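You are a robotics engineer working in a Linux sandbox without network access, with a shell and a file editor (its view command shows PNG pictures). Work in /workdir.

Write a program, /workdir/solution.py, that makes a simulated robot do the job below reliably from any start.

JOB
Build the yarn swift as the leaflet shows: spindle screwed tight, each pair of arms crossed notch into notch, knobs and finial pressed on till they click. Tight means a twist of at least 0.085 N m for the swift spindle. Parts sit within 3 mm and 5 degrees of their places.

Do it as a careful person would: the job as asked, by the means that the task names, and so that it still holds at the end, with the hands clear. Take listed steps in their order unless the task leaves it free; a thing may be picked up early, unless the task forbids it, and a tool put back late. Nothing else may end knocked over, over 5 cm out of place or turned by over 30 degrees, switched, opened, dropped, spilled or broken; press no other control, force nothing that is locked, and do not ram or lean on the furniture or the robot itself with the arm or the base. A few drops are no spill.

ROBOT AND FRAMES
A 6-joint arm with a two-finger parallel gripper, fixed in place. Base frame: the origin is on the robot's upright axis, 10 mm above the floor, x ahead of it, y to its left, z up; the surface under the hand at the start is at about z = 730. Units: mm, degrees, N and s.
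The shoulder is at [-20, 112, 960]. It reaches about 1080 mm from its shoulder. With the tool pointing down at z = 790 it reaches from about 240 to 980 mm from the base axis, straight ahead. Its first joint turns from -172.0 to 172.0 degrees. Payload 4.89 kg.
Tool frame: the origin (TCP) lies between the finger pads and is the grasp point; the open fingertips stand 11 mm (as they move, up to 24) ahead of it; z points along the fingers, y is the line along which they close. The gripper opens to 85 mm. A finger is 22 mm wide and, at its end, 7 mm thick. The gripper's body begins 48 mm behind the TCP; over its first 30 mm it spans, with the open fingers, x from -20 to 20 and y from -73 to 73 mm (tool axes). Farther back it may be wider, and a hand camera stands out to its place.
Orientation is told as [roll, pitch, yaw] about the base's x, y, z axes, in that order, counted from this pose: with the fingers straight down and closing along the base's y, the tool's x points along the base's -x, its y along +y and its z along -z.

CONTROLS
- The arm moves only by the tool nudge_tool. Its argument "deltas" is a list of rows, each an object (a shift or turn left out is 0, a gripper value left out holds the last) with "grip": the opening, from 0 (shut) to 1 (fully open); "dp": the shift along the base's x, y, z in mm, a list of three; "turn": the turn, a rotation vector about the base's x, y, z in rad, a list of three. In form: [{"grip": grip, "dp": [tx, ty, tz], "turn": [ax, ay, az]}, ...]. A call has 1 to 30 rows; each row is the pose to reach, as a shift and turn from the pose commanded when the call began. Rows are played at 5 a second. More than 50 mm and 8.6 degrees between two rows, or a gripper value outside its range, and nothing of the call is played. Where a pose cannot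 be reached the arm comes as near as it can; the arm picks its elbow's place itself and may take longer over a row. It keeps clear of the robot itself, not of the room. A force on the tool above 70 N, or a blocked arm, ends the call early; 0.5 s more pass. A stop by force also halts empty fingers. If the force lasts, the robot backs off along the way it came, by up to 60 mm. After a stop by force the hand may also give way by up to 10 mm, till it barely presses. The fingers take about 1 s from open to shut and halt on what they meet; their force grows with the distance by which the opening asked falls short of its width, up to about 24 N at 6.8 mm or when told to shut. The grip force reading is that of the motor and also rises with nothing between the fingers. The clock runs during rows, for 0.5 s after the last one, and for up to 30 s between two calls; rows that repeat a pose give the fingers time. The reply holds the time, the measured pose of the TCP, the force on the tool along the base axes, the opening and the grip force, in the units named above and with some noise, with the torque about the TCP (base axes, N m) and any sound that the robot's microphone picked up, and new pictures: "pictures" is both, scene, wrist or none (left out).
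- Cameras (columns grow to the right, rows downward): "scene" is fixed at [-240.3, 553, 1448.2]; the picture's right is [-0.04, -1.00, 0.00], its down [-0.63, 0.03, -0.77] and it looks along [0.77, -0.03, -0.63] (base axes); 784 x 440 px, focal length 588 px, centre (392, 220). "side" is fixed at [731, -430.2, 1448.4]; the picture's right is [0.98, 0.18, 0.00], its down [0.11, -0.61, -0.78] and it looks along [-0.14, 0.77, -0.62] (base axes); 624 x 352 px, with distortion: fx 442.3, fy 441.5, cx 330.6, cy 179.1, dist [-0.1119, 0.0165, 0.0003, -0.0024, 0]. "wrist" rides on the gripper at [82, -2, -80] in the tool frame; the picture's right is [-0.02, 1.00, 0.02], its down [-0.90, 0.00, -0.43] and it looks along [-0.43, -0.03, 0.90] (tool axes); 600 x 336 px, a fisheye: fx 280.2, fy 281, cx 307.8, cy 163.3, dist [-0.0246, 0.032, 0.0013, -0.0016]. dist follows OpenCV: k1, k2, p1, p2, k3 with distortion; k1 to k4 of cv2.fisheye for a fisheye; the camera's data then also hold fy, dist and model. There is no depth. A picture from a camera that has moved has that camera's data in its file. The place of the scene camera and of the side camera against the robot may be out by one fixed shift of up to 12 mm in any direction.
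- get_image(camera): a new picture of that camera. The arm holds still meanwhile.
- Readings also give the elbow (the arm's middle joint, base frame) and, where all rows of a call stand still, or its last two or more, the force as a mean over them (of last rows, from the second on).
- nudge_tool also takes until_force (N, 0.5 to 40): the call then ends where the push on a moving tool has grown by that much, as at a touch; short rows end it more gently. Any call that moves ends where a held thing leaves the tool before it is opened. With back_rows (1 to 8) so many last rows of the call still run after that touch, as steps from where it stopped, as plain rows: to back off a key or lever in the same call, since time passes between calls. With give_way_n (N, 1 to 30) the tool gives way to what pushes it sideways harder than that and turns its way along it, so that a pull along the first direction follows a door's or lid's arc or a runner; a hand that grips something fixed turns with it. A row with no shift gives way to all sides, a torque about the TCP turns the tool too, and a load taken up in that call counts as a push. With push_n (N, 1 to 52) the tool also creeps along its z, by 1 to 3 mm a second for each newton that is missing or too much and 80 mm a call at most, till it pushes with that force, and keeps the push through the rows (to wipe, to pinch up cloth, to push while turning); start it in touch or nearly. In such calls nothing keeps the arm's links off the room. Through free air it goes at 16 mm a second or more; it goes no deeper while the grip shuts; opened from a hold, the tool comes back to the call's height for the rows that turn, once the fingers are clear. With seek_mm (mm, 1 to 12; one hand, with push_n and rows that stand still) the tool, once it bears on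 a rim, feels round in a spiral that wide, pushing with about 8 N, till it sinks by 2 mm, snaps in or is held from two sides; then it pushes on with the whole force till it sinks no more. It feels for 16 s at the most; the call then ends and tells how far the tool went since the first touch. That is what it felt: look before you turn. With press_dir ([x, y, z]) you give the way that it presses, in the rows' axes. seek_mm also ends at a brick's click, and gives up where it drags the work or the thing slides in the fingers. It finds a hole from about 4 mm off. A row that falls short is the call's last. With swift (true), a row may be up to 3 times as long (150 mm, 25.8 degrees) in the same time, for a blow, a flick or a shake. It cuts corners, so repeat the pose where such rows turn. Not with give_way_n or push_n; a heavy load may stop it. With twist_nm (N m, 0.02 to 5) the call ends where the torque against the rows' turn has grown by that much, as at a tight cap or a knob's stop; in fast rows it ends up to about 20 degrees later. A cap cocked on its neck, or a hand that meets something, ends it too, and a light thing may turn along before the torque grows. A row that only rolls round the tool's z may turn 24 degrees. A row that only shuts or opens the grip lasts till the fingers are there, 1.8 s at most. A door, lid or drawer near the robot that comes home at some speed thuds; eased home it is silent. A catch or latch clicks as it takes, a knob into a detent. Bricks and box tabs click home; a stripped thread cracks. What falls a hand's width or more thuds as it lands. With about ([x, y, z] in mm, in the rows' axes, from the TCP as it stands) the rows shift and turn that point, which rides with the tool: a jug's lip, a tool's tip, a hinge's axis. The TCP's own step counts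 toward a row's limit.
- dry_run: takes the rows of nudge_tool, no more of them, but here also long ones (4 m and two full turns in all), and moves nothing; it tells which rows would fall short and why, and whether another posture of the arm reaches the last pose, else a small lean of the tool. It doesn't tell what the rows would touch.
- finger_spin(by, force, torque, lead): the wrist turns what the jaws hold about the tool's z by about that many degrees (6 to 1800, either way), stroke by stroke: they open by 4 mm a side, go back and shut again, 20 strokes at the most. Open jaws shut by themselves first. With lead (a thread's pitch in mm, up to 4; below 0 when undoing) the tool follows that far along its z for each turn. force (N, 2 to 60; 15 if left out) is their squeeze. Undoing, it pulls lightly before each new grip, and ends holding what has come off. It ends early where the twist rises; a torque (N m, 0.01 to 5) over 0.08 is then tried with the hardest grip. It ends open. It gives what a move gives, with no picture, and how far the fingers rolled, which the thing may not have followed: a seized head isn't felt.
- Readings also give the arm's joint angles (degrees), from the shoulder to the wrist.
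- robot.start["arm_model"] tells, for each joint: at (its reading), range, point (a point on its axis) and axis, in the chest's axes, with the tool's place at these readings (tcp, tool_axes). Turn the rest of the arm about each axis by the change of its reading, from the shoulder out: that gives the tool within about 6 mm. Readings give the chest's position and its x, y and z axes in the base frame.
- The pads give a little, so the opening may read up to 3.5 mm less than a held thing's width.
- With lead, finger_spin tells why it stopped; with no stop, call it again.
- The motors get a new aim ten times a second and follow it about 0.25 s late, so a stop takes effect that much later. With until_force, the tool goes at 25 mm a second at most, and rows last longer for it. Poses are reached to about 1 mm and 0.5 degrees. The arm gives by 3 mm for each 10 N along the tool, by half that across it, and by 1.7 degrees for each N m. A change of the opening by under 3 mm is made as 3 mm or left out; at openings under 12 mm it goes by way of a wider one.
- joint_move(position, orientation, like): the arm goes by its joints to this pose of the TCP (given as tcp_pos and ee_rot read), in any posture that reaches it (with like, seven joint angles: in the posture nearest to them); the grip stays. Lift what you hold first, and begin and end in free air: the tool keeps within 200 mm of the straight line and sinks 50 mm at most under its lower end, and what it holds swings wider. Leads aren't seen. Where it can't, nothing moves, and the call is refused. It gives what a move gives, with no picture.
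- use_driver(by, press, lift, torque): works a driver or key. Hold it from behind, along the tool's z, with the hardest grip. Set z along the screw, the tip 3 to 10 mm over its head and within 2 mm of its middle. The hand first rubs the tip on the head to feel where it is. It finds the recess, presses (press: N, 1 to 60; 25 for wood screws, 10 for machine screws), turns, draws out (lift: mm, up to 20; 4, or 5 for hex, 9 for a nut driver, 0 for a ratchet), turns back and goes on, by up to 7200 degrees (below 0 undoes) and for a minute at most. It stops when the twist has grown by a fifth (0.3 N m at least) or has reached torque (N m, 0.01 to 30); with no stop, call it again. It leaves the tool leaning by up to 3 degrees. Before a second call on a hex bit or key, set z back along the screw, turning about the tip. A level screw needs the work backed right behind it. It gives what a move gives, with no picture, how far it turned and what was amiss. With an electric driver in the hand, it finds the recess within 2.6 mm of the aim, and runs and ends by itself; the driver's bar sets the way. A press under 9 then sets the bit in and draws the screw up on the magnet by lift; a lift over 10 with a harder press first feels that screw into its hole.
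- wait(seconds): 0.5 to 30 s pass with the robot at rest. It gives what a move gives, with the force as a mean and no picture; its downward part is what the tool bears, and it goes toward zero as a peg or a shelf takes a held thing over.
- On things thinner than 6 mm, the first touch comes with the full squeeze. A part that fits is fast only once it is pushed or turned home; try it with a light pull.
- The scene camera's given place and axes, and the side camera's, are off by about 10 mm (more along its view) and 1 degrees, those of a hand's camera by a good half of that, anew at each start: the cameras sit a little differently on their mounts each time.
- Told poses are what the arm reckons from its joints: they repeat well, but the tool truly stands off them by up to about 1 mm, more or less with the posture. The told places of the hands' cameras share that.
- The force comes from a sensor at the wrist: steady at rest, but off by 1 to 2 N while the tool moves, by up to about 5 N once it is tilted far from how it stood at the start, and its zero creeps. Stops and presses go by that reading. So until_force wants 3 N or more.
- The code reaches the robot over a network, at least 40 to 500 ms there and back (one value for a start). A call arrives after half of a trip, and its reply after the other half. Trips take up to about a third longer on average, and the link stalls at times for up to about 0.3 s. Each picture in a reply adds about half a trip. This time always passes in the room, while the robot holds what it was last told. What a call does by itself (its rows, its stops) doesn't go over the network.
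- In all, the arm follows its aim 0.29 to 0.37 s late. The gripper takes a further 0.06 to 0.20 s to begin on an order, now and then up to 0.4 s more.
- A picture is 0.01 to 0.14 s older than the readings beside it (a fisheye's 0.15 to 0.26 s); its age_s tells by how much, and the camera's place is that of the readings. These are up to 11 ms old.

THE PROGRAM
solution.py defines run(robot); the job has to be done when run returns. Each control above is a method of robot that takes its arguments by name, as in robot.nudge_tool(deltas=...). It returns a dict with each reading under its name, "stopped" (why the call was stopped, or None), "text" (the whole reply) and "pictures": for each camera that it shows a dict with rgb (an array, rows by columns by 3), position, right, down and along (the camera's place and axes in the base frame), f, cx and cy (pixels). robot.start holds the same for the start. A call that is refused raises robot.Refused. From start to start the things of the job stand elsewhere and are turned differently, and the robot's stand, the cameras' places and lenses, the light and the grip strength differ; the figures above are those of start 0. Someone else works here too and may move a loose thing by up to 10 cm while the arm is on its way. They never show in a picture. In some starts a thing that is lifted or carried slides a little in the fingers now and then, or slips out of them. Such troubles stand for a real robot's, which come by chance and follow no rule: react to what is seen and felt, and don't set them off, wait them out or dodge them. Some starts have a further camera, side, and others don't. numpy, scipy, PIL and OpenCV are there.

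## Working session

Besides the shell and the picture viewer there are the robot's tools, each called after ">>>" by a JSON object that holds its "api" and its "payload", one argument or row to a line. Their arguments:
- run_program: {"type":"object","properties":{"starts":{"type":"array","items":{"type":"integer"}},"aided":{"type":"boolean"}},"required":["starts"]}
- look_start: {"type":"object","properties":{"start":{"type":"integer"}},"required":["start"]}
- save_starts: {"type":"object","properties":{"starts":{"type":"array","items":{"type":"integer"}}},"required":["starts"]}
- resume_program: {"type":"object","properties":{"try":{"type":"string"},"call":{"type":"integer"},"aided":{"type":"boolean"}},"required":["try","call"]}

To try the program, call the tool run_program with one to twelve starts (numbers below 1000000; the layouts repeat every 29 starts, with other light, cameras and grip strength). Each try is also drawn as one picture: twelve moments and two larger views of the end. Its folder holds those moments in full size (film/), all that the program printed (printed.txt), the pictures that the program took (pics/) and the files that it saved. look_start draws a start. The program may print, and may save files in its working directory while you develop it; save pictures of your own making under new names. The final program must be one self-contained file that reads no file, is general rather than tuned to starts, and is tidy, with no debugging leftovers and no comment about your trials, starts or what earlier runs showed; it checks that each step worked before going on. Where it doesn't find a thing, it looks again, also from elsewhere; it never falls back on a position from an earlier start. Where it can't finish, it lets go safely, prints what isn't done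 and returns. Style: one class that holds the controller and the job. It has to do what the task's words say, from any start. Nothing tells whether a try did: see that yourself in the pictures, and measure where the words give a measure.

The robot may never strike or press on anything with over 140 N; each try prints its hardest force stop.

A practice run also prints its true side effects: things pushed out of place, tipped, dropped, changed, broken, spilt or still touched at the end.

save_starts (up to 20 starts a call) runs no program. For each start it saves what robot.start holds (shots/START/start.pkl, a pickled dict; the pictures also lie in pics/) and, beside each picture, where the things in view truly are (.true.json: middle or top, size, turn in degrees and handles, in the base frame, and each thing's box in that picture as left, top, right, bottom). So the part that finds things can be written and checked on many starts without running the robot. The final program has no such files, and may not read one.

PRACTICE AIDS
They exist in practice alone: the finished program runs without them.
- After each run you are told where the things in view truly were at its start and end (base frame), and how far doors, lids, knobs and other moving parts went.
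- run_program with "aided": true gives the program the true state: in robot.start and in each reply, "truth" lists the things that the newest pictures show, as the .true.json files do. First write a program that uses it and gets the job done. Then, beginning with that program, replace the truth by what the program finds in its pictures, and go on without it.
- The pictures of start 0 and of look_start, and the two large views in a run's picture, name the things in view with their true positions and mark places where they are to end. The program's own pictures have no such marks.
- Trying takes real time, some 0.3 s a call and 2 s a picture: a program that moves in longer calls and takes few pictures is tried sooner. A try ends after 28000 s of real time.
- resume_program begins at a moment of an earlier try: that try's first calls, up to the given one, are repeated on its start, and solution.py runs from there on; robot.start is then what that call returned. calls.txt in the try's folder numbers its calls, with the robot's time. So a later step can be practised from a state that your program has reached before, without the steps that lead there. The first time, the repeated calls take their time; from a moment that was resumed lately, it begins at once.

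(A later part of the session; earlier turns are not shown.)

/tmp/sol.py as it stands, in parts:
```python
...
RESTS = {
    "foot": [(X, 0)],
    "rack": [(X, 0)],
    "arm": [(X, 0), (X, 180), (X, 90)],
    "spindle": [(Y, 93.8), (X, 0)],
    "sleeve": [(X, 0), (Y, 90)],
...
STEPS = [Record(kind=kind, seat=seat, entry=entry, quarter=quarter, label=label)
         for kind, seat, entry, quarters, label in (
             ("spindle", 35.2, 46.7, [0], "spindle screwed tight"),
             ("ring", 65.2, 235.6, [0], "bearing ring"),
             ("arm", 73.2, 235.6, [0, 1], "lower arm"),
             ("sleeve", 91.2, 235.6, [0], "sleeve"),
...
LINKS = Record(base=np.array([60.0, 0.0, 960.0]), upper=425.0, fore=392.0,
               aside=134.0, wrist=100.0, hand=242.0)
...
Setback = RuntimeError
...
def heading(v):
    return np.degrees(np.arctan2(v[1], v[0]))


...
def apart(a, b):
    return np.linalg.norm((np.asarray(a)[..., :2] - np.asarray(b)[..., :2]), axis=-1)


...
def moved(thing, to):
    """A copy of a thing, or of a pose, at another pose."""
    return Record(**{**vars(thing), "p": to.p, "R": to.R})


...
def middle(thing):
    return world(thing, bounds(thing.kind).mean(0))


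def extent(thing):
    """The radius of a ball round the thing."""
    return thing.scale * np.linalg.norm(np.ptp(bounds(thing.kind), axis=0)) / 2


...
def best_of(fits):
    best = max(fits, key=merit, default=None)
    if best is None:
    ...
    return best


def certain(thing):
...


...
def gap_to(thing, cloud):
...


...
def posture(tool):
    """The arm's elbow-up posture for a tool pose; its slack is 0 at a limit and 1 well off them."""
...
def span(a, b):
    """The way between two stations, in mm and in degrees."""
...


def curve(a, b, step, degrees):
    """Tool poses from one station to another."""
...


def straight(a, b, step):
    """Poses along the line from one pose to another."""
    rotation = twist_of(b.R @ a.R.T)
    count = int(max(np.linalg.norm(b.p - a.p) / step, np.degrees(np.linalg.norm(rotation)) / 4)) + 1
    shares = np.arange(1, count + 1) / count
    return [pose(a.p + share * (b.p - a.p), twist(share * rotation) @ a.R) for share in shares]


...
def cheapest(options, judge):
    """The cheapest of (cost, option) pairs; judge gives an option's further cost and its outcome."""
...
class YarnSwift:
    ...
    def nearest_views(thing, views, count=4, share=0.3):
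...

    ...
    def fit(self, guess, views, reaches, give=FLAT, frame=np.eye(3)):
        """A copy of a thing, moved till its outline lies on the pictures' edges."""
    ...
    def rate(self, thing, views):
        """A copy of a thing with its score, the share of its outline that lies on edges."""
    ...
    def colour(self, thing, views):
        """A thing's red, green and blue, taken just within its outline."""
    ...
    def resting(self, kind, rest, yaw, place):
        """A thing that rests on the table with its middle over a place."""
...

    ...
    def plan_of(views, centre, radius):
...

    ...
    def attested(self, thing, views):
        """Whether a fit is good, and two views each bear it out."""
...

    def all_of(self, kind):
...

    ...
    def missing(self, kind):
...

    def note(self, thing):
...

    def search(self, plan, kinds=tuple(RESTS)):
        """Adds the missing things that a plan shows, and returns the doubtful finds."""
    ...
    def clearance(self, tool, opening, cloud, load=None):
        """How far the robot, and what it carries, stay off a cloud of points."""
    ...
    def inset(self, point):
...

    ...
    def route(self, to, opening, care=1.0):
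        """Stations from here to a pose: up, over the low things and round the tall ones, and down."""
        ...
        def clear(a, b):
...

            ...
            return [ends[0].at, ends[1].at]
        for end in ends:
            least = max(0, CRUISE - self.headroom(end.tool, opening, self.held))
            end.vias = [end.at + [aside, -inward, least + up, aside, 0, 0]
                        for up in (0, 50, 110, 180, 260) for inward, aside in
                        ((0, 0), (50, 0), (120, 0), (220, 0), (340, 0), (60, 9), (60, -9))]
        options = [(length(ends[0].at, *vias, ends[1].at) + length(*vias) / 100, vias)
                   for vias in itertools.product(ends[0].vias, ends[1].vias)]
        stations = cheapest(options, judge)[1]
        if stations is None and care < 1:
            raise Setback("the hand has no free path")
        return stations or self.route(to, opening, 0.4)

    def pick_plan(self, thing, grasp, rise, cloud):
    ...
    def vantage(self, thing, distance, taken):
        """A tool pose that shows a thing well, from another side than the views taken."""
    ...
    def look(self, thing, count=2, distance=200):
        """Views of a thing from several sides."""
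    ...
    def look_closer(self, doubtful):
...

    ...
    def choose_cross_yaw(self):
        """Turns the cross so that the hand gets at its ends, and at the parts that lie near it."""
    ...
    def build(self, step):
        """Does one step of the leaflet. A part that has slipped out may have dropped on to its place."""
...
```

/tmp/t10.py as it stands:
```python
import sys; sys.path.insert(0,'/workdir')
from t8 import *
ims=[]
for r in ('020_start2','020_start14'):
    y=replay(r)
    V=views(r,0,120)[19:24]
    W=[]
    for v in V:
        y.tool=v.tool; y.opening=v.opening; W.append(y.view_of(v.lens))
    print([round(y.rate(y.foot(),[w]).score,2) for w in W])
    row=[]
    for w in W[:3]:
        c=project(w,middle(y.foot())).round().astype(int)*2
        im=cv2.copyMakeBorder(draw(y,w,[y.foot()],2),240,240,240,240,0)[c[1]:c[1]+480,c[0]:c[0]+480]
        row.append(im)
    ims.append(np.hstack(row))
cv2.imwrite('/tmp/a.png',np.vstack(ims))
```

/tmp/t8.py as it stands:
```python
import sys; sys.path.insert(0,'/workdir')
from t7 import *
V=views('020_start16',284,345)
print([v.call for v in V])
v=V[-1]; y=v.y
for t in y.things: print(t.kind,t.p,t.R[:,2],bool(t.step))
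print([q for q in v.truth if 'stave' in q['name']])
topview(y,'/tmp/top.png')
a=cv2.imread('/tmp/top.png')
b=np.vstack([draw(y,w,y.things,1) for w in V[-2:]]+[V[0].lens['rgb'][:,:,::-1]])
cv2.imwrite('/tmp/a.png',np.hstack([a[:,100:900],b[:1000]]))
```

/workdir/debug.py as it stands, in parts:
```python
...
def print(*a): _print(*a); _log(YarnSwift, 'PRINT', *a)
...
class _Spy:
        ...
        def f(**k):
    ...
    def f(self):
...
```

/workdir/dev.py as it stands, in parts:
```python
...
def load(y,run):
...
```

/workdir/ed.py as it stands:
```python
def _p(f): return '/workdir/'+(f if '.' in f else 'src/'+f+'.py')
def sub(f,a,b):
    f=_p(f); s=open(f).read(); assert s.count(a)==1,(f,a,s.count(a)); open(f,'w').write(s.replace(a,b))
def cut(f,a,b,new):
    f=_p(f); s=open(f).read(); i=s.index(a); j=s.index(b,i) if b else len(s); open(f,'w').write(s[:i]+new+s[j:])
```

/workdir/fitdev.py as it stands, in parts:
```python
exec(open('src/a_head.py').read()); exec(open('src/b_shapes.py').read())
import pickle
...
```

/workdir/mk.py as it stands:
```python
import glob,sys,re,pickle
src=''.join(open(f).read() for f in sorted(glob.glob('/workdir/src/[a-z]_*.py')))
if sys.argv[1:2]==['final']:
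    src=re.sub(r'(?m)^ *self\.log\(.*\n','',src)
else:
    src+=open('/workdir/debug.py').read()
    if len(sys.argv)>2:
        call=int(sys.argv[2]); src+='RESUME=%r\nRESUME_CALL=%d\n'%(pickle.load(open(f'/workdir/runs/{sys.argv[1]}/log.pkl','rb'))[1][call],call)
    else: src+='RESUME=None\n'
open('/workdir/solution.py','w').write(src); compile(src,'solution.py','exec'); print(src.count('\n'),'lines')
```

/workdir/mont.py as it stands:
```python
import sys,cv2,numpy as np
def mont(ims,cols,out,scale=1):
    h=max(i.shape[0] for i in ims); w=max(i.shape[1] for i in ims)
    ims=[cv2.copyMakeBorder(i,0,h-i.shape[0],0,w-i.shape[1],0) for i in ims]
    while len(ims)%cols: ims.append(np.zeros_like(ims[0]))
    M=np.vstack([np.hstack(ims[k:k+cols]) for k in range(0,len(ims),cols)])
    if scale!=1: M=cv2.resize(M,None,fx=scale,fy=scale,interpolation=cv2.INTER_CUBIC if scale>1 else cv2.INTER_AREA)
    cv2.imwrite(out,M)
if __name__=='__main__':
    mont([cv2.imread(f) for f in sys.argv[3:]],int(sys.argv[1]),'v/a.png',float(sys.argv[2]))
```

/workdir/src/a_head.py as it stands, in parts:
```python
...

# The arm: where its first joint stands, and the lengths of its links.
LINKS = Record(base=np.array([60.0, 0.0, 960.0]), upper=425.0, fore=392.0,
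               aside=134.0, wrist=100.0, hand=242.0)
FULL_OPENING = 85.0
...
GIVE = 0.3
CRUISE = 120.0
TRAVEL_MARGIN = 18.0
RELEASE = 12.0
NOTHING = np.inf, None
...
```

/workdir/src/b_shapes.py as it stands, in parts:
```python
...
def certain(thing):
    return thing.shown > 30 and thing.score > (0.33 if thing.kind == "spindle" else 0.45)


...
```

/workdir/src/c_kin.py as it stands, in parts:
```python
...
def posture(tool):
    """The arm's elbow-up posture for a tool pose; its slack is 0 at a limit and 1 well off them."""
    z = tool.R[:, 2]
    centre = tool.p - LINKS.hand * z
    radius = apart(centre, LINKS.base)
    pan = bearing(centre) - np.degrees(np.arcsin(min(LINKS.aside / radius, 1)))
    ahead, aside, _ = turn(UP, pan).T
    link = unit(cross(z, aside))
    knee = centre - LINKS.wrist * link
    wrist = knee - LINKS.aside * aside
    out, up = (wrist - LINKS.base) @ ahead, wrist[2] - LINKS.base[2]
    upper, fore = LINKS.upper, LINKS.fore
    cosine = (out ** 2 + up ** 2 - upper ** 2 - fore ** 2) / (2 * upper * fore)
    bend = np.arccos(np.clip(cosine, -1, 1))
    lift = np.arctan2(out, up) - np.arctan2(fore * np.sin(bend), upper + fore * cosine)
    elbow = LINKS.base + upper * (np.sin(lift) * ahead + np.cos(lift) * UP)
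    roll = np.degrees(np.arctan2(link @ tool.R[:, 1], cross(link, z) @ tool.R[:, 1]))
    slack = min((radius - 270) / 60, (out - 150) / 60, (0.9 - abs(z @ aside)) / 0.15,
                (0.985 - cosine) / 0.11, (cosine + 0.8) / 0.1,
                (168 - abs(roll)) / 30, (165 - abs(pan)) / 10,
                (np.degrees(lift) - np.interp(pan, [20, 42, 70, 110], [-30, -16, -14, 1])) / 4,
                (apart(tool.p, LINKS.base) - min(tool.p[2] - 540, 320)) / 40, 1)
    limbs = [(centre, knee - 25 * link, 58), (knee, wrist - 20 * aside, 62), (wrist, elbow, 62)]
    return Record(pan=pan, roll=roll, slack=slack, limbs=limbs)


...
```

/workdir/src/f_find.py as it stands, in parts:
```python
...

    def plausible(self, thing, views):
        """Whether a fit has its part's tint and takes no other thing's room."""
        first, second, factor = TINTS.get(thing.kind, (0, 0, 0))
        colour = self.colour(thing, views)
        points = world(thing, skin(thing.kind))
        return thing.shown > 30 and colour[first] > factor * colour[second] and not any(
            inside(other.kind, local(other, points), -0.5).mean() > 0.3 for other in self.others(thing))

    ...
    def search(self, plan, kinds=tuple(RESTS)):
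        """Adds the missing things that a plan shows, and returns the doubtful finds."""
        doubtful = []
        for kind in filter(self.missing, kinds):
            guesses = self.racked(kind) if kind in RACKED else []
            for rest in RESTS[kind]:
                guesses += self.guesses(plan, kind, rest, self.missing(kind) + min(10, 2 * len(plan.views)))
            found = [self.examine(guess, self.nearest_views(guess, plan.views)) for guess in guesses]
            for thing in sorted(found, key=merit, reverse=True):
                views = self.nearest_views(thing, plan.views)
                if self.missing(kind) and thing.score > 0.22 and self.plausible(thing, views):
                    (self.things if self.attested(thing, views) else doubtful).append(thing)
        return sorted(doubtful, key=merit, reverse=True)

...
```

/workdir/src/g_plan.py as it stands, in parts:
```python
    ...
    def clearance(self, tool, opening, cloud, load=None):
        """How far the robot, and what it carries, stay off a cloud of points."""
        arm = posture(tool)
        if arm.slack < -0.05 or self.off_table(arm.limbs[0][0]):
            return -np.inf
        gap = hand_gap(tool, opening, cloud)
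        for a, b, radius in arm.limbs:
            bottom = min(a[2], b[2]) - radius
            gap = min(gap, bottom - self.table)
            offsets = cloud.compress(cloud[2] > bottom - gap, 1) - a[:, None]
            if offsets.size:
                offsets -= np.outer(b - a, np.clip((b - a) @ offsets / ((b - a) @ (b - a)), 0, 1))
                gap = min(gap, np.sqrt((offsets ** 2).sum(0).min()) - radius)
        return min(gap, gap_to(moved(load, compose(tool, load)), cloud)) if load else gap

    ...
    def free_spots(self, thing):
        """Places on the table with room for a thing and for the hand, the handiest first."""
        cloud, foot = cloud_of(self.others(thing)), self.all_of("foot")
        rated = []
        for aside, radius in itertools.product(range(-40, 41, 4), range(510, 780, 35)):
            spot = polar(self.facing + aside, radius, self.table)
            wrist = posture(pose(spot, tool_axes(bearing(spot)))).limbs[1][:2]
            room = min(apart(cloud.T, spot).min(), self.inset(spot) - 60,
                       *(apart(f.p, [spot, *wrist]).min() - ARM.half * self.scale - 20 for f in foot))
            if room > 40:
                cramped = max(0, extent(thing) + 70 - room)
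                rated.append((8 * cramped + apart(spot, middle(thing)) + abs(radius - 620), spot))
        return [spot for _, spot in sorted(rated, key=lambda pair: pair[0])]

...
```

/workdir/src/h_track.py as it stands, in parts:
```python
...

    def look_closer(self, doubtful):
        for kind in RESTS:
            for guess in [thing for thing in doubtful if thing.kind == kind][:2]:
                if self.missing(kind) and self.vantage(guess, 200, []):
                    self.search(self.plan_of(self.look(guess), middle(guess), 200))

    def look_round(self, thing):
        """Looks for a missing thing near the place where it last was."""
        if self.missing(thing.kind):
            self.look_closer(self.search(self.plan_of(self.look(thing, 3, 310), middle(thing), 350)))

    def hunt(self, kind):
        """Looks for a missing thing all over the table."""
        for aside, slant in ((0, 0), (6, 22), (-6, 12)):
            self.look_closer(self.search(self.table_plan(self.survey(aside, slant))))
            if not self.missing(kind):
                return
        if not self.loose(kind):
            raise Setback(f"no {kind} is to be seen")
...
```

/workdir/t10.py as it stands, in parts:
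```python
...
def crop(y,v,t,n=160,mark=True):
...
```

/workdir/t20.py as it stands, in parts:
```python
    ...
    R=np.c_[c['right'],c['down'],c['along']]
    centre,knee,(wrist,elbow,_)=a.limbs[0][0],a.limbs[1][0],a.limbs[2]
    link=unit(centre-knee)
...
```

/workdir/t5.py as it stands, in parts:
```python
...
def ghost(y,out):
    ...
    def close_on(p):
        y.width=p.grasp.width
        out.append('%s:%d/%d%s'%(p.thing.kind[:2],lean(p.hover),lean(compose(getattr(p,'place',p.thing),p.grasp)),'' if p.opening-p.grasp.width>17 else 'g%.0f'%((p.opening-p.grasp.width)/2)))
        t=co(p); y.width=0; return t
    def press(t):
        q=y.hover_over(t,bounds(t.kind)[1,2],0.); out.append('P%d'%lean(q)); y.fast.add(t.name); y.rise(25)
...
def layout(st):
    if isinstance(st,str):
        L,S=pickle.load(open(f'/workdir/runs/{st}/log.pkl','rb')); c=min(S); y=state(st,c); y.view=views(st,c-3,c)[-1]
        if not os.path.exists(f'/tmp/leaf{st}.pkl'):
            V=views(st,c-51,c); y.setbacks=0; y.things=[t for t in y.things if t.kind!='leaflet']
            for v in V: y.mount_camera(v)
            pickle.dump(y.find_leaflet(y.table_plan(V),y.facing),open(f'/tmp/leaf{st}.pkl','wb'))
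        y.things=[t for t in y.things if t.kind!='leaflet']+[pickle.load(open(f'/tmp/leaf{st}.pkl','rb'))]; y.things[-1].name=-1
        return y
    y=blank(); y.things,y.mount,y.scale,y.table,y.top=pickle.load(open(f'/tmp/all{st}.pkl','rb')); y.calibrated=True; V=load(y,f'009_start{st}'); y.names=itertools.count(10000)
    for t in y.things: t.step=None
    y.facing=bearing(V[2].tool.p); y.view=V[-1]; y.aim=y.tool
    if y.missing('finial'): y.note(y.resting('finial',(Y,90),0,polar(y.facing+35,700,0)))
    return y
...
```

View /tmp/a.png

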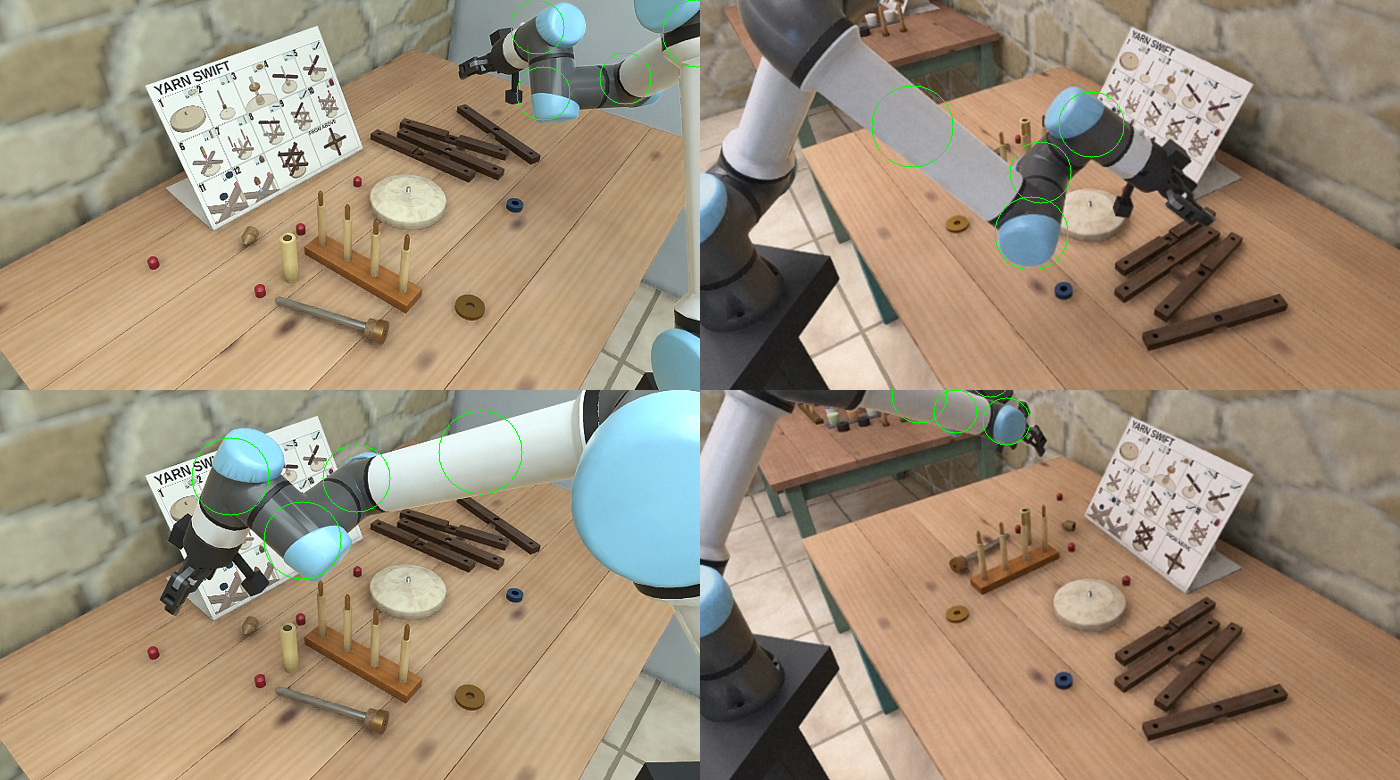

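```bash
cd /workdir && export OMP_NUM_THREADS=1 OPENBLAS_NUM_THREADS=1 && python3 - <<'E'
from ed import *
sub('c_kin','limbs = [(centre, knee - 25 * link, 58), (knee, wrist - 20 * aside, 62), (wrist, elbow, 62)]','limbs = [(centre, knee - 25 * link), (knee, wrist - 25 * aside), (wrist, elbow)]')
sub('a_head','aside=134.0, wrist=100.0, hand=242.0)','aside=134.0, wrist=100.0, hand=242.0, radius=49.0)')
sub('a_head','and the lengths of its links','and the sizes of its links')
cut('g_plan','''        for a, b, radius in arm.limbs:''','''        return min(gap, gap_to(moved(load''','''        for a, b in arm.limbs:
            bottom = min(a[2], b[2])
            offsets = cloud.compress(cloud[2] > bottom - LINKS.radius - 2 * max(gap, 0), 1) - a[:, None]
            offsets -= np.outer(b - a, np.clip((b - a) @ offsets / ((b - a) @ (b - a)), 0, 1))
            nearest = np.linalg.norm(offsets, axis=0).min(initial=bottom - self.table)
            gap = min(gap, 0.6 * (nearest - LINKS.radius))
''')
sub('g_plan','''        """How far the robot, and what it carries, stay off a cloud of points."""''','''        """How far the robot, and what it carries, stay off a cloud; less for links, which feel no touch."""''')
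sub('g_plan','.limbs[1][:2]','.limbs[1]')
sub('t5.py','''y.things[-1].name=-1
''','''y.things[-1].name=-1
        if st=='026_start30':
            y.things=[t for t in y.things if t.kind!='finial']; t=pickle.load(open('/tmp/fin30.pkl','rb')); t.name=-5; y.note(t)
''')
sub('t5.py','''    y.width=0
    vars''','''    tc=y.turn_cage
    def turn_cage(d):
        if abs(d)>=3: out.append('T%d'%d)
        tc(d)
    y.width=0; y.turn_cage=turn_cage
    vars''')
E
cp /tmp/fin30.pkl . ; (python3 t5.py 026_start30 & python3 t5.py 026_start42; wait)
```

```text
026_start30 43 r752 yaw -45 (14s) sp:3/3 sp:39/54 sp:0/0 ri:38/39 ar:0/0 ar:0/0 sl:0/0 st:0/0 fi:37/54g2 st:0/0 st:0/0 st:0/0 ar:0/0 ar:0/0 kn:0/0 kn:0/0 kn:0/0 kn:0/0 | co:0/0 fi:0/0 ra:0/0 slid67/28 T41 P0 T-89 P0 T-90 P0 T-89 P0 T-41 ra:0/0 slid67/28 fi:0/0 | co:0/0 fi:0/0 P0
026_start42 134 r785 yaw 27 (1s) sp:1/3 sp:47/45 sp:0/0 ri:39/39 ar:0/0 ar:0/0 sl:11/12 st:11/12 st:0/0 st:0/0 st:11/12 ar:0/0 ar:0/0 kn:12/12 kn:0/0 kn:0/0 kn:11/12 | co:12/12 fi:44/46 T20 ra:12/12 slid23/30 T-34 P0 T90 P0 T89 P0 T90 P0 T34 ra:12/12 slid23/30 fi:0/0 | co:0/0 fi:0/0 P0
```

```bash
cd /workdir && grep -h closer runs/026_start30/log.txt | head -8 | cut -c1-200; grep closer runs/025*/log.txt runs/026_start{73,84,82,46,86,65,42}/log.txt | cut -c1-200; grep -h -o "fi[01]\.[0-9]*" runs/02[456]*/log.txt | tr '\n' ' '; cat t8.py
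```

```text
[50] closer ['finial'] ['fin(741,742,755.8)0.40', 'fin(741,742,755.8)0.40', 'fin(461,762,755.8)0.32', 'fin(741,741,760.5)0.31']
[83] closer ['finial'] ['fin(717,756,754.8)0.41', 'fin(626,558,755.8)0.40', 'fin(628,569,754.8)0.33', 'fin(534,515,755.9)0.32']
[191] closer ['finial'] ['fin(547,505,755.8)0.37', 'fin(511,334,755.8)0.31', 'fin(510,329,754.8)0.29', 'fin(626,537,760.5)0.25']
[530] closer ['finial'] ['fin(562,515,755.8)0.40', 'fin(566,514,754.8)0.33', 'fin(563,515,760.5)0.31', 'fin(739,287,755.9)0.28']
[607] closer ['finial'] ['fin(248,989,755.8)0.37', 'fin(252,993,755.8)0.33', 'fin(825,190,760.4)0.32', 'fin(827,190,755.8)0.30']
[654] closer ['finial'] ['fin(729,744,755.9)0.36', 'fin(729,749,755.9)0.35', 'fin(726,755,755.8)0.31', 'fin(829,191,755.8)0.28']
[701] closer ['finial'] ['fin(729,745,755.9)0.38', 'fin(723,757,755.8)0.30', 'fin(829,187,755.8)0.30', 'fin(830,511,755.8)0.27']
[764] closer ['finial'] ['fin(825,190,760.5)0.34', 'fin(828,191,754.7)0.29', 'fin(829,187,755.8)0.29', 'fin(252,993,755.8)0.28']
fi0.75 fi0.77 fi0.76 fi0.81 fi0.67 fi0.81 fi0.82 fi0.67 fi0.74 fi0.65 fi0.75 fi0.58 fi0.85 fi0.67 fi0.70 fi0.82 fi0.77 fi0.78 fi0.71 # offline replay of explore on logged pictures
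from t7 import *
def replay(run):
    V=views(run,0,120)
    y=blank(); y0=V[0].y
    y.facing=y0.facing; y.setbacks=0; y.top=None; y.log=print; y.fast=set()
    it=iter(V)
    def snap():
        v=next(it); y.tool=y.aim=v.tool; y.opening=v.opening; y.view=y.view_of(v.lens); y.view.truth=v.truth; return y.view
    y.snap=snap; y.tool=y.aim=V[0].tool; y.opening=85
    y.travel=lambda *a:None
    y.look_closer=lambda d: print('closer',[(t.kind,round(t.score,2)) for t in d if y.missing(t.kind)])
    try: y.explore()
    except Setback as e: print('SETBACK',e)
    print(run,y.scale,y.table,y.mount.p,np.degrees(twist_of(y.mount.R)),[k for k in RESTS if y.missing(k)])
    T={(q['name'],tuple(q['centre'])) for v in V[:24] for q in v.truth or []}
    if T: print(' '.join('%s %.1f/%.2f'%(t.kind[:3],min(np.linalg.norm(middle(t)-c) for n,c in T),t.score) for t in y.things))
    return y
if __name__=='__main__':
    for r in sys.argv[1:]: replay(r)
```

```bash
cd /workdir && export OMP_NUM_THREADS=1 OPENBLAS_NUM_THREADS=1 && python3 - <<'E'
from ed import *
sub('b_shapes','''    return thing.shown > 30 and thing.score > (0.33 if thing.kind == "spindle" else 0.45)''','''    faint = getattr(thing, "faint", thing.kind == "spindle")
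    return thing.shown > 30 and thing.score > (0.33 if faint else 0.45)''')
sub('f_find','''    def plausible(self''','''    def scrutinise(self, guess, views):
        """The best fit of a small thing with a faint outline, tried in all the ways that it can rest."""
        best = self.rate(guess, views)
        for step in (9, 5):
            spots = [middle(best) + [x, y, 0] for x, y in itertools.product((-step, 0, step), repeat=2)]
            starts = [self.resting(guess.kind, rest, yaw, spot) for spot in spots for rest in RESTS[guess.kind]
                      for yaw in (range(0, 360, 30) if rest[0] is Y else [0])]
            best = best_of(self.fit(start, views, (5, 4, 3, 2, 2)) for start in [best] + starts)
        best.faint = True
        return best

    def plausible(self''')
sub('f_find','''                if self.missing(kind) and thing.score > 0.22 and self.plausible(thing, views):
                    (self.things if self.attested(thing, views) else doubtful).append(thing)
        return sorted(doubtful, key=merit, reverse=True)''','''                if not (self.missing(kind) and thing.score > 0.22 and self.plausible(thing, views)):
                    continue
                if self.attested(thing, views):
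                    self.note(thing)
                elif all(other.kind != kind or apart(middle(other), middle(thing)) > 25 for other in doubtful):
                    doubtful.append(thing)
        return doubtful''')
cut('h_track','    def look_closer','    def look_round','''    def look_closer(self, doubtful):
        """Looks at doubtful finds from near by; a small part may have nearly the table's colour."""
        for kind in RESTS:
            faint = []
            for guess in [thing for thing in doubtful if thing.kind == kind][:3]:
                if not (self.missing(kind) and self.vantage(guess, 200, [])):
                    continue
                views = self.look(guess, 3)
                finds = self.search(self.plan_of(views, middle(guess), 200)) + [guess]
                guess = next(t for t in finds if t.kind == kind and apart(middle(t), middle(guess)) < 30)
                if self.missing(kind) and extent(guess) < 45:
                    thing = self.scrutinise(guess, views)
                    self.log("faint", kind, middle(thing), thing.score)
                    faint += [thing] * bool(certain(thing) and self.plausible(thing, views))
            if faint and self.missing(kind):
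                self.note(best_of(faint))

''')
sub('h_track','''            self.look_closer(self.search(self.plan_of(self.look(thing, 3, 310), middle(thing), 350)))''','''            self.look_closer(self.search(self.plan_of(self.look(thing, 3, 310), middle(thing), 350)) + [thing])''')
E
cat > t21.py <<'E'
from t10 import *
C=[('026_start30',51,59,(741,742)),('026_start30',84,88,(717,756)),('026_start30',655,663,(729,744)),('026_start30',702,711,(729,745)),('024_start17',947,949,(857,322)),('026_start30',89,93,(626,558)),('026_start30',192,196,(547,505)),('026_start30',531,540,(562,515)),('026_start30',608,617,(248,989)),('026_start30',765,774,(826,190)),('024_start21',1266,1337,(120,174))]
rows=[]
for run,c0,c1,p in C[int(sys.argv[1])::2]:
    V=views(run,c0,c1); y=V[-1].y; y.things=[t for t in y.things if t.kind!='finial']; g=y.resting('finial',(Y,90),0,np.array(p)); V=y.nearest_views(g,V,3); t0=time.time()
    finds=y.search(y.plan_of(V,middle(g),200))+[g]
    g=next(t for t in finds if t.kind=='finial' and apart(middle(t),middle(g))<30); got=y.all_of('finial'); y.things=[t for t in y.things if t.kind!='finial']
    t=y.scrutinise(g,V); print(p,len(V),len(got),middle(g),middle(t),round(heading(t.R[:,2])),round(t.score,2),y.plausible(t,V),round(y.inset(p)),[round(float(y.rate(t,[v]).score),2) for v in V],round(time.time()-t0),flush=True)
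    rows.append(np.hstack([crop(y,v,t,120,mark=m) for v in (V*2)[:3] for m in (True,False)]))
cv2.imwrite('/tmp/a%s.png'%sys.argv[1],np.vstack((rows*2)[:6]))
E
(python3 t21.py 0 & python3 t21.py 1; wait); python3 -c "
import cv2,numpy as np; cv2.imwrite('/tmp/a.png',np.hstack([cv2.imread('/tmp/a%d.png'%k) for k in (0,1)]))"
```

```text
(717, 756) 2 0 [735.42 758.89 760.5 ] [728.12 752.08 755.84] -145 0.46 True 165 [0.44, 0.46] 5
(741, 742) 3 0 [723.48 756.26 755.87] [727.23 751.33 755.89] -144 0.37 True 155 [0.37, 0.39, 0.31] 8
(729, 745) 3 0 [727.69 750.12 754.75] [727.8  752.29 755.86] -147 0.48 True 162 [0.43, 0.52, 0.45] 9
(729, 744) 3 0 [726.13 746.9  755.89] [727.55 752.09 755.93] -146 0.48 True 163 [0.47, 0.47, 0.44] 9
(626, 558) 2 0 [626.   558.   755.84] [629.36 554.8  760.47] 80 0.26 True 357 [0.02, 0.44] 6
(857, 322) 2 1 [857.   322.   751.28] [857.67 322.36 751.21] 143 0.6 True 292 [0.54, 0.63] 6
(547, 505) 2 0 [547.   505.   755.84] [544.97 502.59 760.51] 145 0.26 True 452 [0.39, 0.09] 6
(562, 515) 3 0 [562.   515.   755.84] [557.71 526.57 760.45] 122 0.14 True 434 [0.26, 0.06, 0.09] 9
(248, 989) 3 0 [248.   989.   755.84] [258.64 997.9  755.8 ] 0 0.3 False -5 [0.29, 0.16, 0.41] 8
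(826, 190) 3 0 [826.   190.   755.84] [826.13 189.14 755.85] 122 0.16 True 377 [0.2, 0.03, 0.2] 8
(120, 174) 3 0 [120.   174.   744.34] [117.57 166.01 744.39] 1 0.27 False -4 [0.27, 0.33, 0.18] 8
```

View /tmp/a.png

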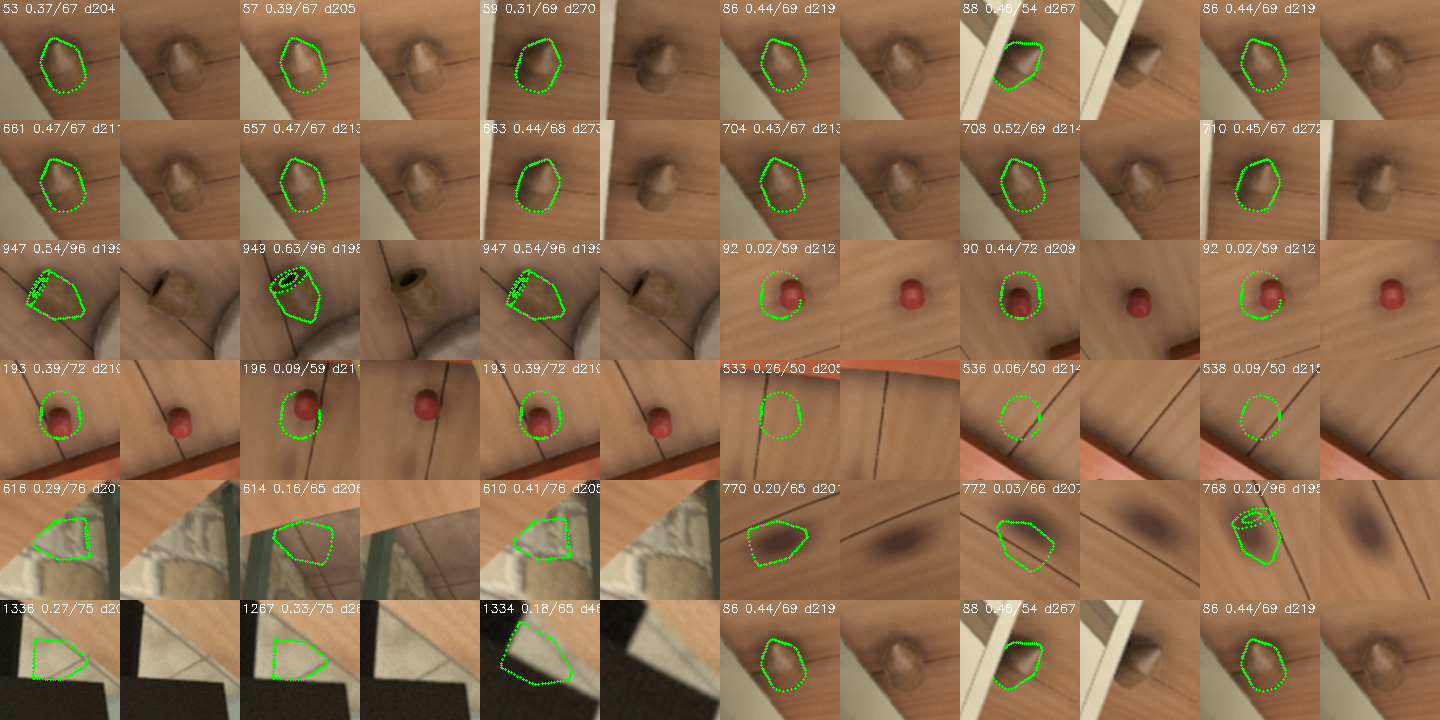

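```bash
cd /workdir && export OMP_NUM_THREADS=1 OPENBLAS_NUM_THREADS=1; ls /tmp/all*.pkl; (timeout 570 python3 t5.py 025_start33 025_start35 025_start36 025_start38 025_start41 025_start44 025_start49 025_start52 025_start53 025_start54 025_start55 025_start57 > /tmp/g1.txt 2>&1 & timeout 570 python3 t5.py 2 3 5 10 14 16 18 19 024_start21 026_start46 020_start11 > /tmp/g2.txt 2>&1; wait); cat /tmp/g1.txt /tmp/g2.txt | sed 's/ [a-z][a-z]:0\/0//g; s/ P0//g; s/ T-\?[89][0-9]//g'
```

```text
/tmp/all1.pkl
/tmp/all10.pkl
/tmp/all13.pkl
/tmp/all14.pkl
/tmp/all16.pkl
/tmp/all18.pkl
/tmp/all19.pkl
/tmp/all2.pkl
/tmp/all22.pkl
/tmp/all3.pkl
/tmp/all5.pkl
/tmp/all6.pkl
025_start33 44 r701 yaw -9 (5s) sp:47/46 ri:38/39 st:11/12 kn:34/34 | fi:19/20 fi:36/54 slid25/49 T-12 T12 slid25/49 |
025_start35 44 r683 yaw -45 (10s) sp:39/54 ri:38/39 ar:24/24 kn:11/12 | co:12/12 fi:52/38 slid61/13 T-11 T11 slid61/13 |
025_start36 44 r799 yaw -45 (14s) sp:39/54 ri:38/39g5g4 sl:11/12 st:12/12 st:12/11 kn:12/12 kn:12/11 | co:12/12 fi:23/20 fi:44/46 slid46/15 T-41 T41 slid46/15 | co:12/12
025_start38 76 r794 yaw 36 (6s) kn:24/24 sp:39/54 ri:38/39 sl:12/12 st:12/12 st:12/12 kn:12/12 kn:11/12 kn:12/12 | fi:12/0 fi:44/46 ra:11/11 slid87/85 T-16 T16 ra:11/11 slid87/85 |
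025_start41 35 r707 yaw -27 (4s) fi:19/20 sp:39/53 ri:39/39 kn:11/12 kn:24/24 | co:12/12 fi:36/54 slid40/26 T12 T-12 ra:12/12 slid40/26 fi:12/12 | co:12/12
025_start44 42 r833 yaw 0 (2s) kn:39/39g4 sp:39/54 ri:38/39 ar:12/12 sl:11/12 st:23/24 kn:24/24 kn:12/12 | fi:44/46 slid184/29 T20 T-20 slid184/29 |
025_start49 44 r706 yaw 18 (9s) sp:3/3 sp:47/46 ri:38/39 ar:12/12 | co:23/24 fi:44/46 ra:11/11 slid18/27 T-3 T3 ra:11/11 slid18/27 fi:24/24 | co:24/24
025_start52 54 r733 yaw 0 (14s) sp:47/45 ri:23/24 ri:39/38g4 sl:11/11 kn:12/11 kn:24/24 kn:12/12 | co:11/12 fi:35/54 slid40/31 T-14 T14 slid40/31 | co:12/11
025_start53 35 r516 yaw -45 (2s) sp:45/54 ri:38/39 kn:11/12 | fi:44/46 ra:11/11 slid113/12 T18 T-18 ra:11/11 slid113/12 |
025_start54 32 r863 yaw 36 (9s) sp:49/46 ri:38/39 sl:23/24 st:24/24 st:23/24 ar:24/24 kn:24/24 kn:12/12 kn:24/24 | fi:44/46 slid73/7 T-15 T15 slid73/7 | co:11/12 fi:12/12 P12
025_start55 41 r867 yaw -18 (9s) sp:47/46 ri:38/39g4 ar:12/11 sl:11/12 st:24/24 st:11/12 ar:12/11 kn:34/34 kn:12/12 kn:24/24 | fi:12/0 fi:44/46 slid120/1 T43 T-43 slid120/1 | co:12/12 fi:12/12 P12
025_start57 44 r669 yaw -45 (7s) sp:52/54g4 ri:38/39g5 kn:24/24 | co:11/12 fi:29/18g2 fi:37/54 ra:12/12 slid42/34 T24 T-24 slid42/34 | co:12/11
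2 52 r832 yaw 0 (8s) sp:47/46 ri:39/39 sl:11/12 st:24/24g4 kn:24/24 | co:23/24 fi:44/46 slid80/7 T10 T-10 ra:12/12 slid80/7 fi:12/12 | co:12/11
3 23 r598 yaw -45 (5s) sp:39/54 ri:38/39g4 ar:23/24 FAIL the hand has no free path
5 44 r498 yaw 0 (11s) sp:39/54 ri:38/39 kn:23/24 | co:12/12 fi:43/46 ra:11/12 slid2/8 T-29 T29 ra:11/12 slid2/8 fi:24/24 | co:24/24
10 36 r670 yaw -27 (6s) fi:35/54 sp:47/46 ri:39/39 ar:1/0 kn:11/12 kn:12/12 kn:12/12 | ra:12/12 slid56/24 T20 T-20 ra:12/12 slid56/24 |
14 43 r636 yaw 18 (8s) sp:49/46 ri:38/39 kn:11/12 kn:24/24 kn:12/12 | fi:19/20 fi:44/46 slid37/32 T-18 T18 slid37/32 |
16 48 r656 yaw -9 (5s) sp:41/54 ri:39/39 ar:12/11 kn:12/12 kn:24/24 | fi:37/54 ra:11/11 slid22/25 T-40 T40 ra:11/11 slid22/25 |
18 35 r724 yaw 27 (1s) sp:47/46 ri:38/39 | fi:44/46 slid143/20 T-19 T19 slid143/20 |
19 42 r672 yaw 0 (11s) sp:41/54 ri:38/39 kn:12/12 | co:11/12 fi:44/46 ra:12/12 slid32/27 T-20 T20 ra:12/12 slid32/27 | co:11/11
024_start21 21 r694 yaw 18 (0s) sp:47/46 ri:33/34 kn:12/11 | co:11/12 fi:44/46 slid36/29 T-17 T17 slid36/29 |
026_start46 54 r783 yaw 26 (26s) fi:52/38 sp:41/54 ri:39/39 st:12/12g5 ar:11/11 kn:12/12 kn:24/24 | co:11/12 ra:11/11 slid29/22 T-25 T25 ra:11/11 slid29/22 | co:12/12
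020_start11 90 r667 yaw 26 (25s) sp:48/46 ri:38/39 kn:11/12 kn:24/24 kn:11/12 kn:24/24 | co:12/12 fi:36/54 slid55/62 T31 T-31 slid55/62 |
```

```bash
cd /workdir && export OMP_NUM_THREADS=1 OPENBLAS_NUM_THREADS=1 && grep FAIL /tmp/g2.txt; cat > t22.py <<'E'
from t5 import *
import traceback
y=layout(3); out=[]; ghost(y,out); y.cross_yaw=y.roomy_yaw=y.choose_cross_yaw()
try:
    for s in STEPS: y.build(s)
except Setback as e:
    print([f.f_code.co_name for f,_ in traceback.walk_tb(e.__traceback__)])
    Lc=[f.f_locals for f,_ in traceback.walk_tb(e.__traceback__)][-1]
    for q in Lc['ends']: print(q.at,q.gap,''.join(str(int(q.free.get(tuple(v),2))) for v in q.vias),vars(posture(q.tool)))
    for q in Lc['ends']:
      for v in (q.vias[0],q.vias[9],q.vias[17]):
        print(v,[(round(float(y.clearance(t,Lc['opening'],Lc['cloud'],y.held)),1),round(float(Lc['margin'](t)),1),round(float(posture(t).slack),2)) for t in curve(q.at,v,14,6)])
E
python3 t22.py
```

```text
3 23 r598 yaw -45 (5s) sp:39/54 sp:0/0 ri:38/39 ar:0/0g4 ar:0/0 sl:0/0 st:0/0 st:0/0 st:0/0 st:0/0 ar:0/0 ar:23/24 FAIL the hand has no free path
['<module>', 'build', 'mount_part', 'carry', 'travel', 'route', 'route']
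[-35.77 822.74 802.78  -3.33  -0.22   0.35] 0.8000000000000002 00000000000000000000000000000000000 {'pan': np.float64(-40.93575069209886), 'roll': np.float64(-35.14451076297383), 'slack': np.float64(0.22958485052981006), 'limbs': [(array([ 825.6 , -486.64, 1023.93]), array([ 736.53, -409.39, 1065.43])), (array([ 754.34, -424.84, 1057.13]), array([ 650.16, -544.95, 1057.13])), (array([ 666.54, -526.07, 1057.13]), array([ 370.52, -269.32, 1068.01]))]}
[ -32.71  627.2  1007.77    9.73   -0.28    0.31] 0.8000000000000002 22222222222222222222222222222222222 {'pan': np.float64(-38.27739007882584), 'roll': np.float64(-45.41923618733491), 'slack': 1, 'limbs': [(array([ 684.75, -322.3 , 1228.85]), array([ 590.7 , -248.09, 1264.54])), (array([ 609.51, -262.93, 1257.4 ]), array([ 511.02, -387.75, 1257.4 ])), (array([ 526.5 , -368.12, 1257.4 ]), array([ 224.1 , -129.5 , 1330.03]))]}
[-35.77 822.74 890.34  -3.33  -0.22   0.35] [(6.0, 0.8, 0.16), (-6.5, 0.8, 0.08), (-7.9, 0.8, -0.01), (-inf, 0.8, -0.1), (-inf, 0.8, -0.21), (-inf, 0.8, -0.32), (-inf, 0.8, -0.44)]
[-35.77 702.74 940.34  -3.33  -0.22   0.35] [(8.7, 1.2, 0.55), (-1.1, 1.7, 0.87), (-8.2, 2.1, 1.0), (-7.4, 2.5, 1.0), (-6.3, 2.9, 1.0), (-7.2, 3.4, 1.0), (-2.6, 3.8, 1.0), (2.0, 4.2, 1.0), (6.6, 4.7, 1.0), (11.2, 5.1, 1.0), (15.8, 5.5, 1.0), (9.5, 5.9, 1.0), (-0.3, 6.3, 1.0), (-6.5, 5.9, 1.0)]
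[ -35.77  602.74 1000.34   -3.33   -0.22    0.35] [(9.5, 1.3, 0.62), (0.5, 1.8, 1.0), (-8.2, 2.3, 1.0), (-6.3, 2.8, 1.0), (-6.9, 3.3, 1.0), (-2.6, 3.8, 1.0), (2.8, 4.3, 1.0), (8.2, 4.8, 1.0), (13.5, 5.3, 1.0), (18.9, 5.8, 1.0), (20.3, 6.3, 1.0), (16.8, 5.9, 1.0), (10.7, 5.5, 1.0), (1.7, 5.0, 1.0), (-7.3, 4.6, 1.0), (-5.9, 4.2, 1.0), (-8.0, 3.9, 1.0), (-6.2, 3.6, 1.0), (-1.5, 3.5, 1.0), (-0.9, 3.4, 1.0), (3.6, 3.6, 1.0), (12.6, 3.8, 1.0)]
[ -32.71  627.2  1007.77    9.73   -0.28    0.31] [(20.0, 0.8, 1.0)]
[ -32.71  507.2  1057.77    9.73   -0.28    0.31] [(25.0, 1.4, 1.0), (30.0, 2.0, 1.0), (30.0, 2.6, 1.0), (30.0, 3.2, 1.0), (30.0, 3.8, 1.0), (30.0, 4.4, 1.0), (30.0, 5.0, 1.0), (30.0, 5.6, 1.0), (30.0, 6.2, 1.0), (30.0, 6.8, 1.0)]
[ -32.71  407.2  1117.77    9.73   -0.28    0.31] [(26.1, 1.4, 1.0), (30.0, 2.0, 1.0), (30.0, 2.6, 1.0), (30.0, 3.2, 1.0), (30.0, 3.9, 1.0), (30.0, 4.5, 1.0), (30.0, 5.1, 1.0), (30.0, 5.7, 1.0), (30.0, 6.3, 1.0), (30.0, 6.9, 1.0), (30.0, 7.2, 1.0), (30.0, 7.2, 1.0), (30.0, 7.2, 1.0), (30.0, 7.2, 1.0), (30.0, 7.2, 1.0), (30.0, 7.2, 1.0), (30.0, 7.2, 1.0), (30.0, 7.2, 1.0)]
```

```bash
cd /workdir && export OMP_NUM_THREADS=1 OPENBLAS_NUM_THREADS=1 && python3 - <<'E'
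from ed import *
sub('c_kin','''def straight(a, b, step):''','''def wander(start, goal, clear):
    """Stations from a start to a goal, found by random steps from both of them; or None."""
    random = np.random.default_rng()
    trees = [[start]], [[goal]]
    for side in [0, 1] * 1500:
        own, other = trees[side], trees[1 - side]
        path = max((own[k] for k in random.integers(len(own), size=2)), key=lambda stations: stations[-1][2])
        path = path + [path[-1] + random.normal([0, -25, 30, 0, 0, 0], [4, 50, 40, 15, 0.08, 0.08])]
        if clear(*path[-2:]):
            own.append(path)
            nearest = min(other, key=lambda stations: span(stations[-1], path[-1])[0])
            if clear(path[-1], nearest[-1]):
                return nearest + path[::-1] if side else path + nearest[::-1]
    return None


def straight(a, b, step):''')
sub('g_plan','''        stations = cheapest(options, judge)[1]
        if stations is None and care < 1:
            raise Setback("the hand has no free path")
        return stations or self.route(to, opening, 0.4)
''','''        stations = cheapest(options, judge)[1] or wander(ends[0].at, ends[1].at, clear)
        if stations is None and care < 1:
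            raise Setback("the hand has no free path")
        return stations or self.route(to, opening, 0.4)
''')
E
cat > t22.py <<'E'
from t5 import *
import dev
w=dev.wander
def ww(*a):
    for _ in range(5):
        t0=time.time(); r=w(*a); print(round(time.time()-t0,1),r and len(r))
    print(np.array(r)); return r
dev.wander=ww
y=layout(3); out=[]; ghost(y,out); y.cross_yaw=y.roomy_yaw=y.choose_cross_yaw()
for s in STEPS[:12]: y.build(s)
E
python3 t22.py
```

```text
0.1 9
0.2 13
0.2 9
0.2 11
0.6 14
[[ -35.77  822.74  802.78   -3.33   -0.22    0.35]
 [ -37.56  805.72  812.02   -9.57   -0.23    0.32]
 [ -37.57  835.77  815.31   -4.23   -0.21    0.18]
 [ -40.39  782.91  864.08   -5.01   -0.34    0.26]
 [ -44.19  839.25  904.49    7.38   -0.31    0.19]
 [ -45.82  825.06  895.91    3.65   -0.47    0.12]
 [ -42.89  816.08  929.26   21.56   -0.4     0.  ]
 [ -28.86  371.92 1417.71  -43.71   -0.49    0.09]
 [ -27.65  402.83 1364.07  -16.45   -0.41    0.11]
 [ -33.92  369.19 1360.44  -19.75   -0.4     0.22]
 [ -27.19  503.72 1255.4   -29.04   -0.44    0.25]
 [ -29.72  497.66 1221.57  -39.63   -0.34    0.33]
 [ -28.4   595.4  1089.3    -1.93   -0.39    0.3 ]
 [ -32.71  627.2  1007.77    9.73   -0.28    0.31]]
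```

```bash
cd /workdir && export OMP_NUM_THREADS=1 OPENBLAS_NUM_THREADS=1 && python3 - <<'E'
from ed import *
cut('c_kin','def wander(','def straight(a, b, step):','''def shortened(stations, clear):
    if len(stations) < 3:
        return stations
    ahead = next((k for k in range(len(stations) - 1, 1, -1) if clear(stations[0], stations[k])), 1)
    return stations[:1] + shortened(stations[ahead:], clear)


def wander(start, goal, clear):
    """Stations from a start to a goal, found by random steps from both of them; or None."""
    random = np.random.default_rng()
    trees = [[start]], [[goal]]
    for side in [0, 1] * 1500:
        own, other = trees[side], trees[1 - side]
        path = own[random.integers(len(own))]
        path = path + [path[-1] + random.normal([0, -25, 30, 0, 0, 0], [4, 50, 40, 15, 0.08, 0.08])]
        if path[-1][2] < CEILING and clear(*path[-2:]):
            own.append(path)
            nearest = min(other, key=lambda stations: span(stations[-1], path[-1])[0])
            if clear(path[-1], nearest[-1]):
                return shortened(nearest + path[::-1] if side else path + nearest[::-1], clear)
    return None


''')
sub('a_head','CRUISE = 120.0\n','CRUISE = 120.0\nCEILING = 1200.0\n')
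E
python3 t22.py; python3 t5.py 3; python3 mk.py
```

```text
0.2 4
0.2 4
0.3 5
0.2 4
0.4 6
[[ -35.77  822.74  802.78   -3.33   -0.22    0.35]
 [ -44.14  759.95  829.      2.84   -0.38    0.32]
 [ -48.05  781.64  886.57  -39.07   -0.35    0.41]
 [ -52.19  688.54  953.    -41.66   -0.25    0.49]
 [ -40.82  636.57 1043.78   10.76   -0.33    0.34]
 [ -32.71  627.2  1007.77    9.73   -0.28    0.31]]
3 55 r598 yaw -45 (5s) sp:39/54 sp:0/0 ri:38/39 ar:0/0g4 ar:0/0 sl:0/0 st:0/0 st:0/0 st:0/0 st:0/0 ar:0/0 ar:23/24 kn:11/12 kn:12/12 kn:0/0 kn:0/0 | co:0/0 fi:37/54g4 ra:0/0 slid162/12 T-39 P0 T89 P0 T90 P0 T90 P0 T39 ra:0/0 slid162/12 fi:0/0 | co:0/0 fi:0/0 P0
2196 lines
```

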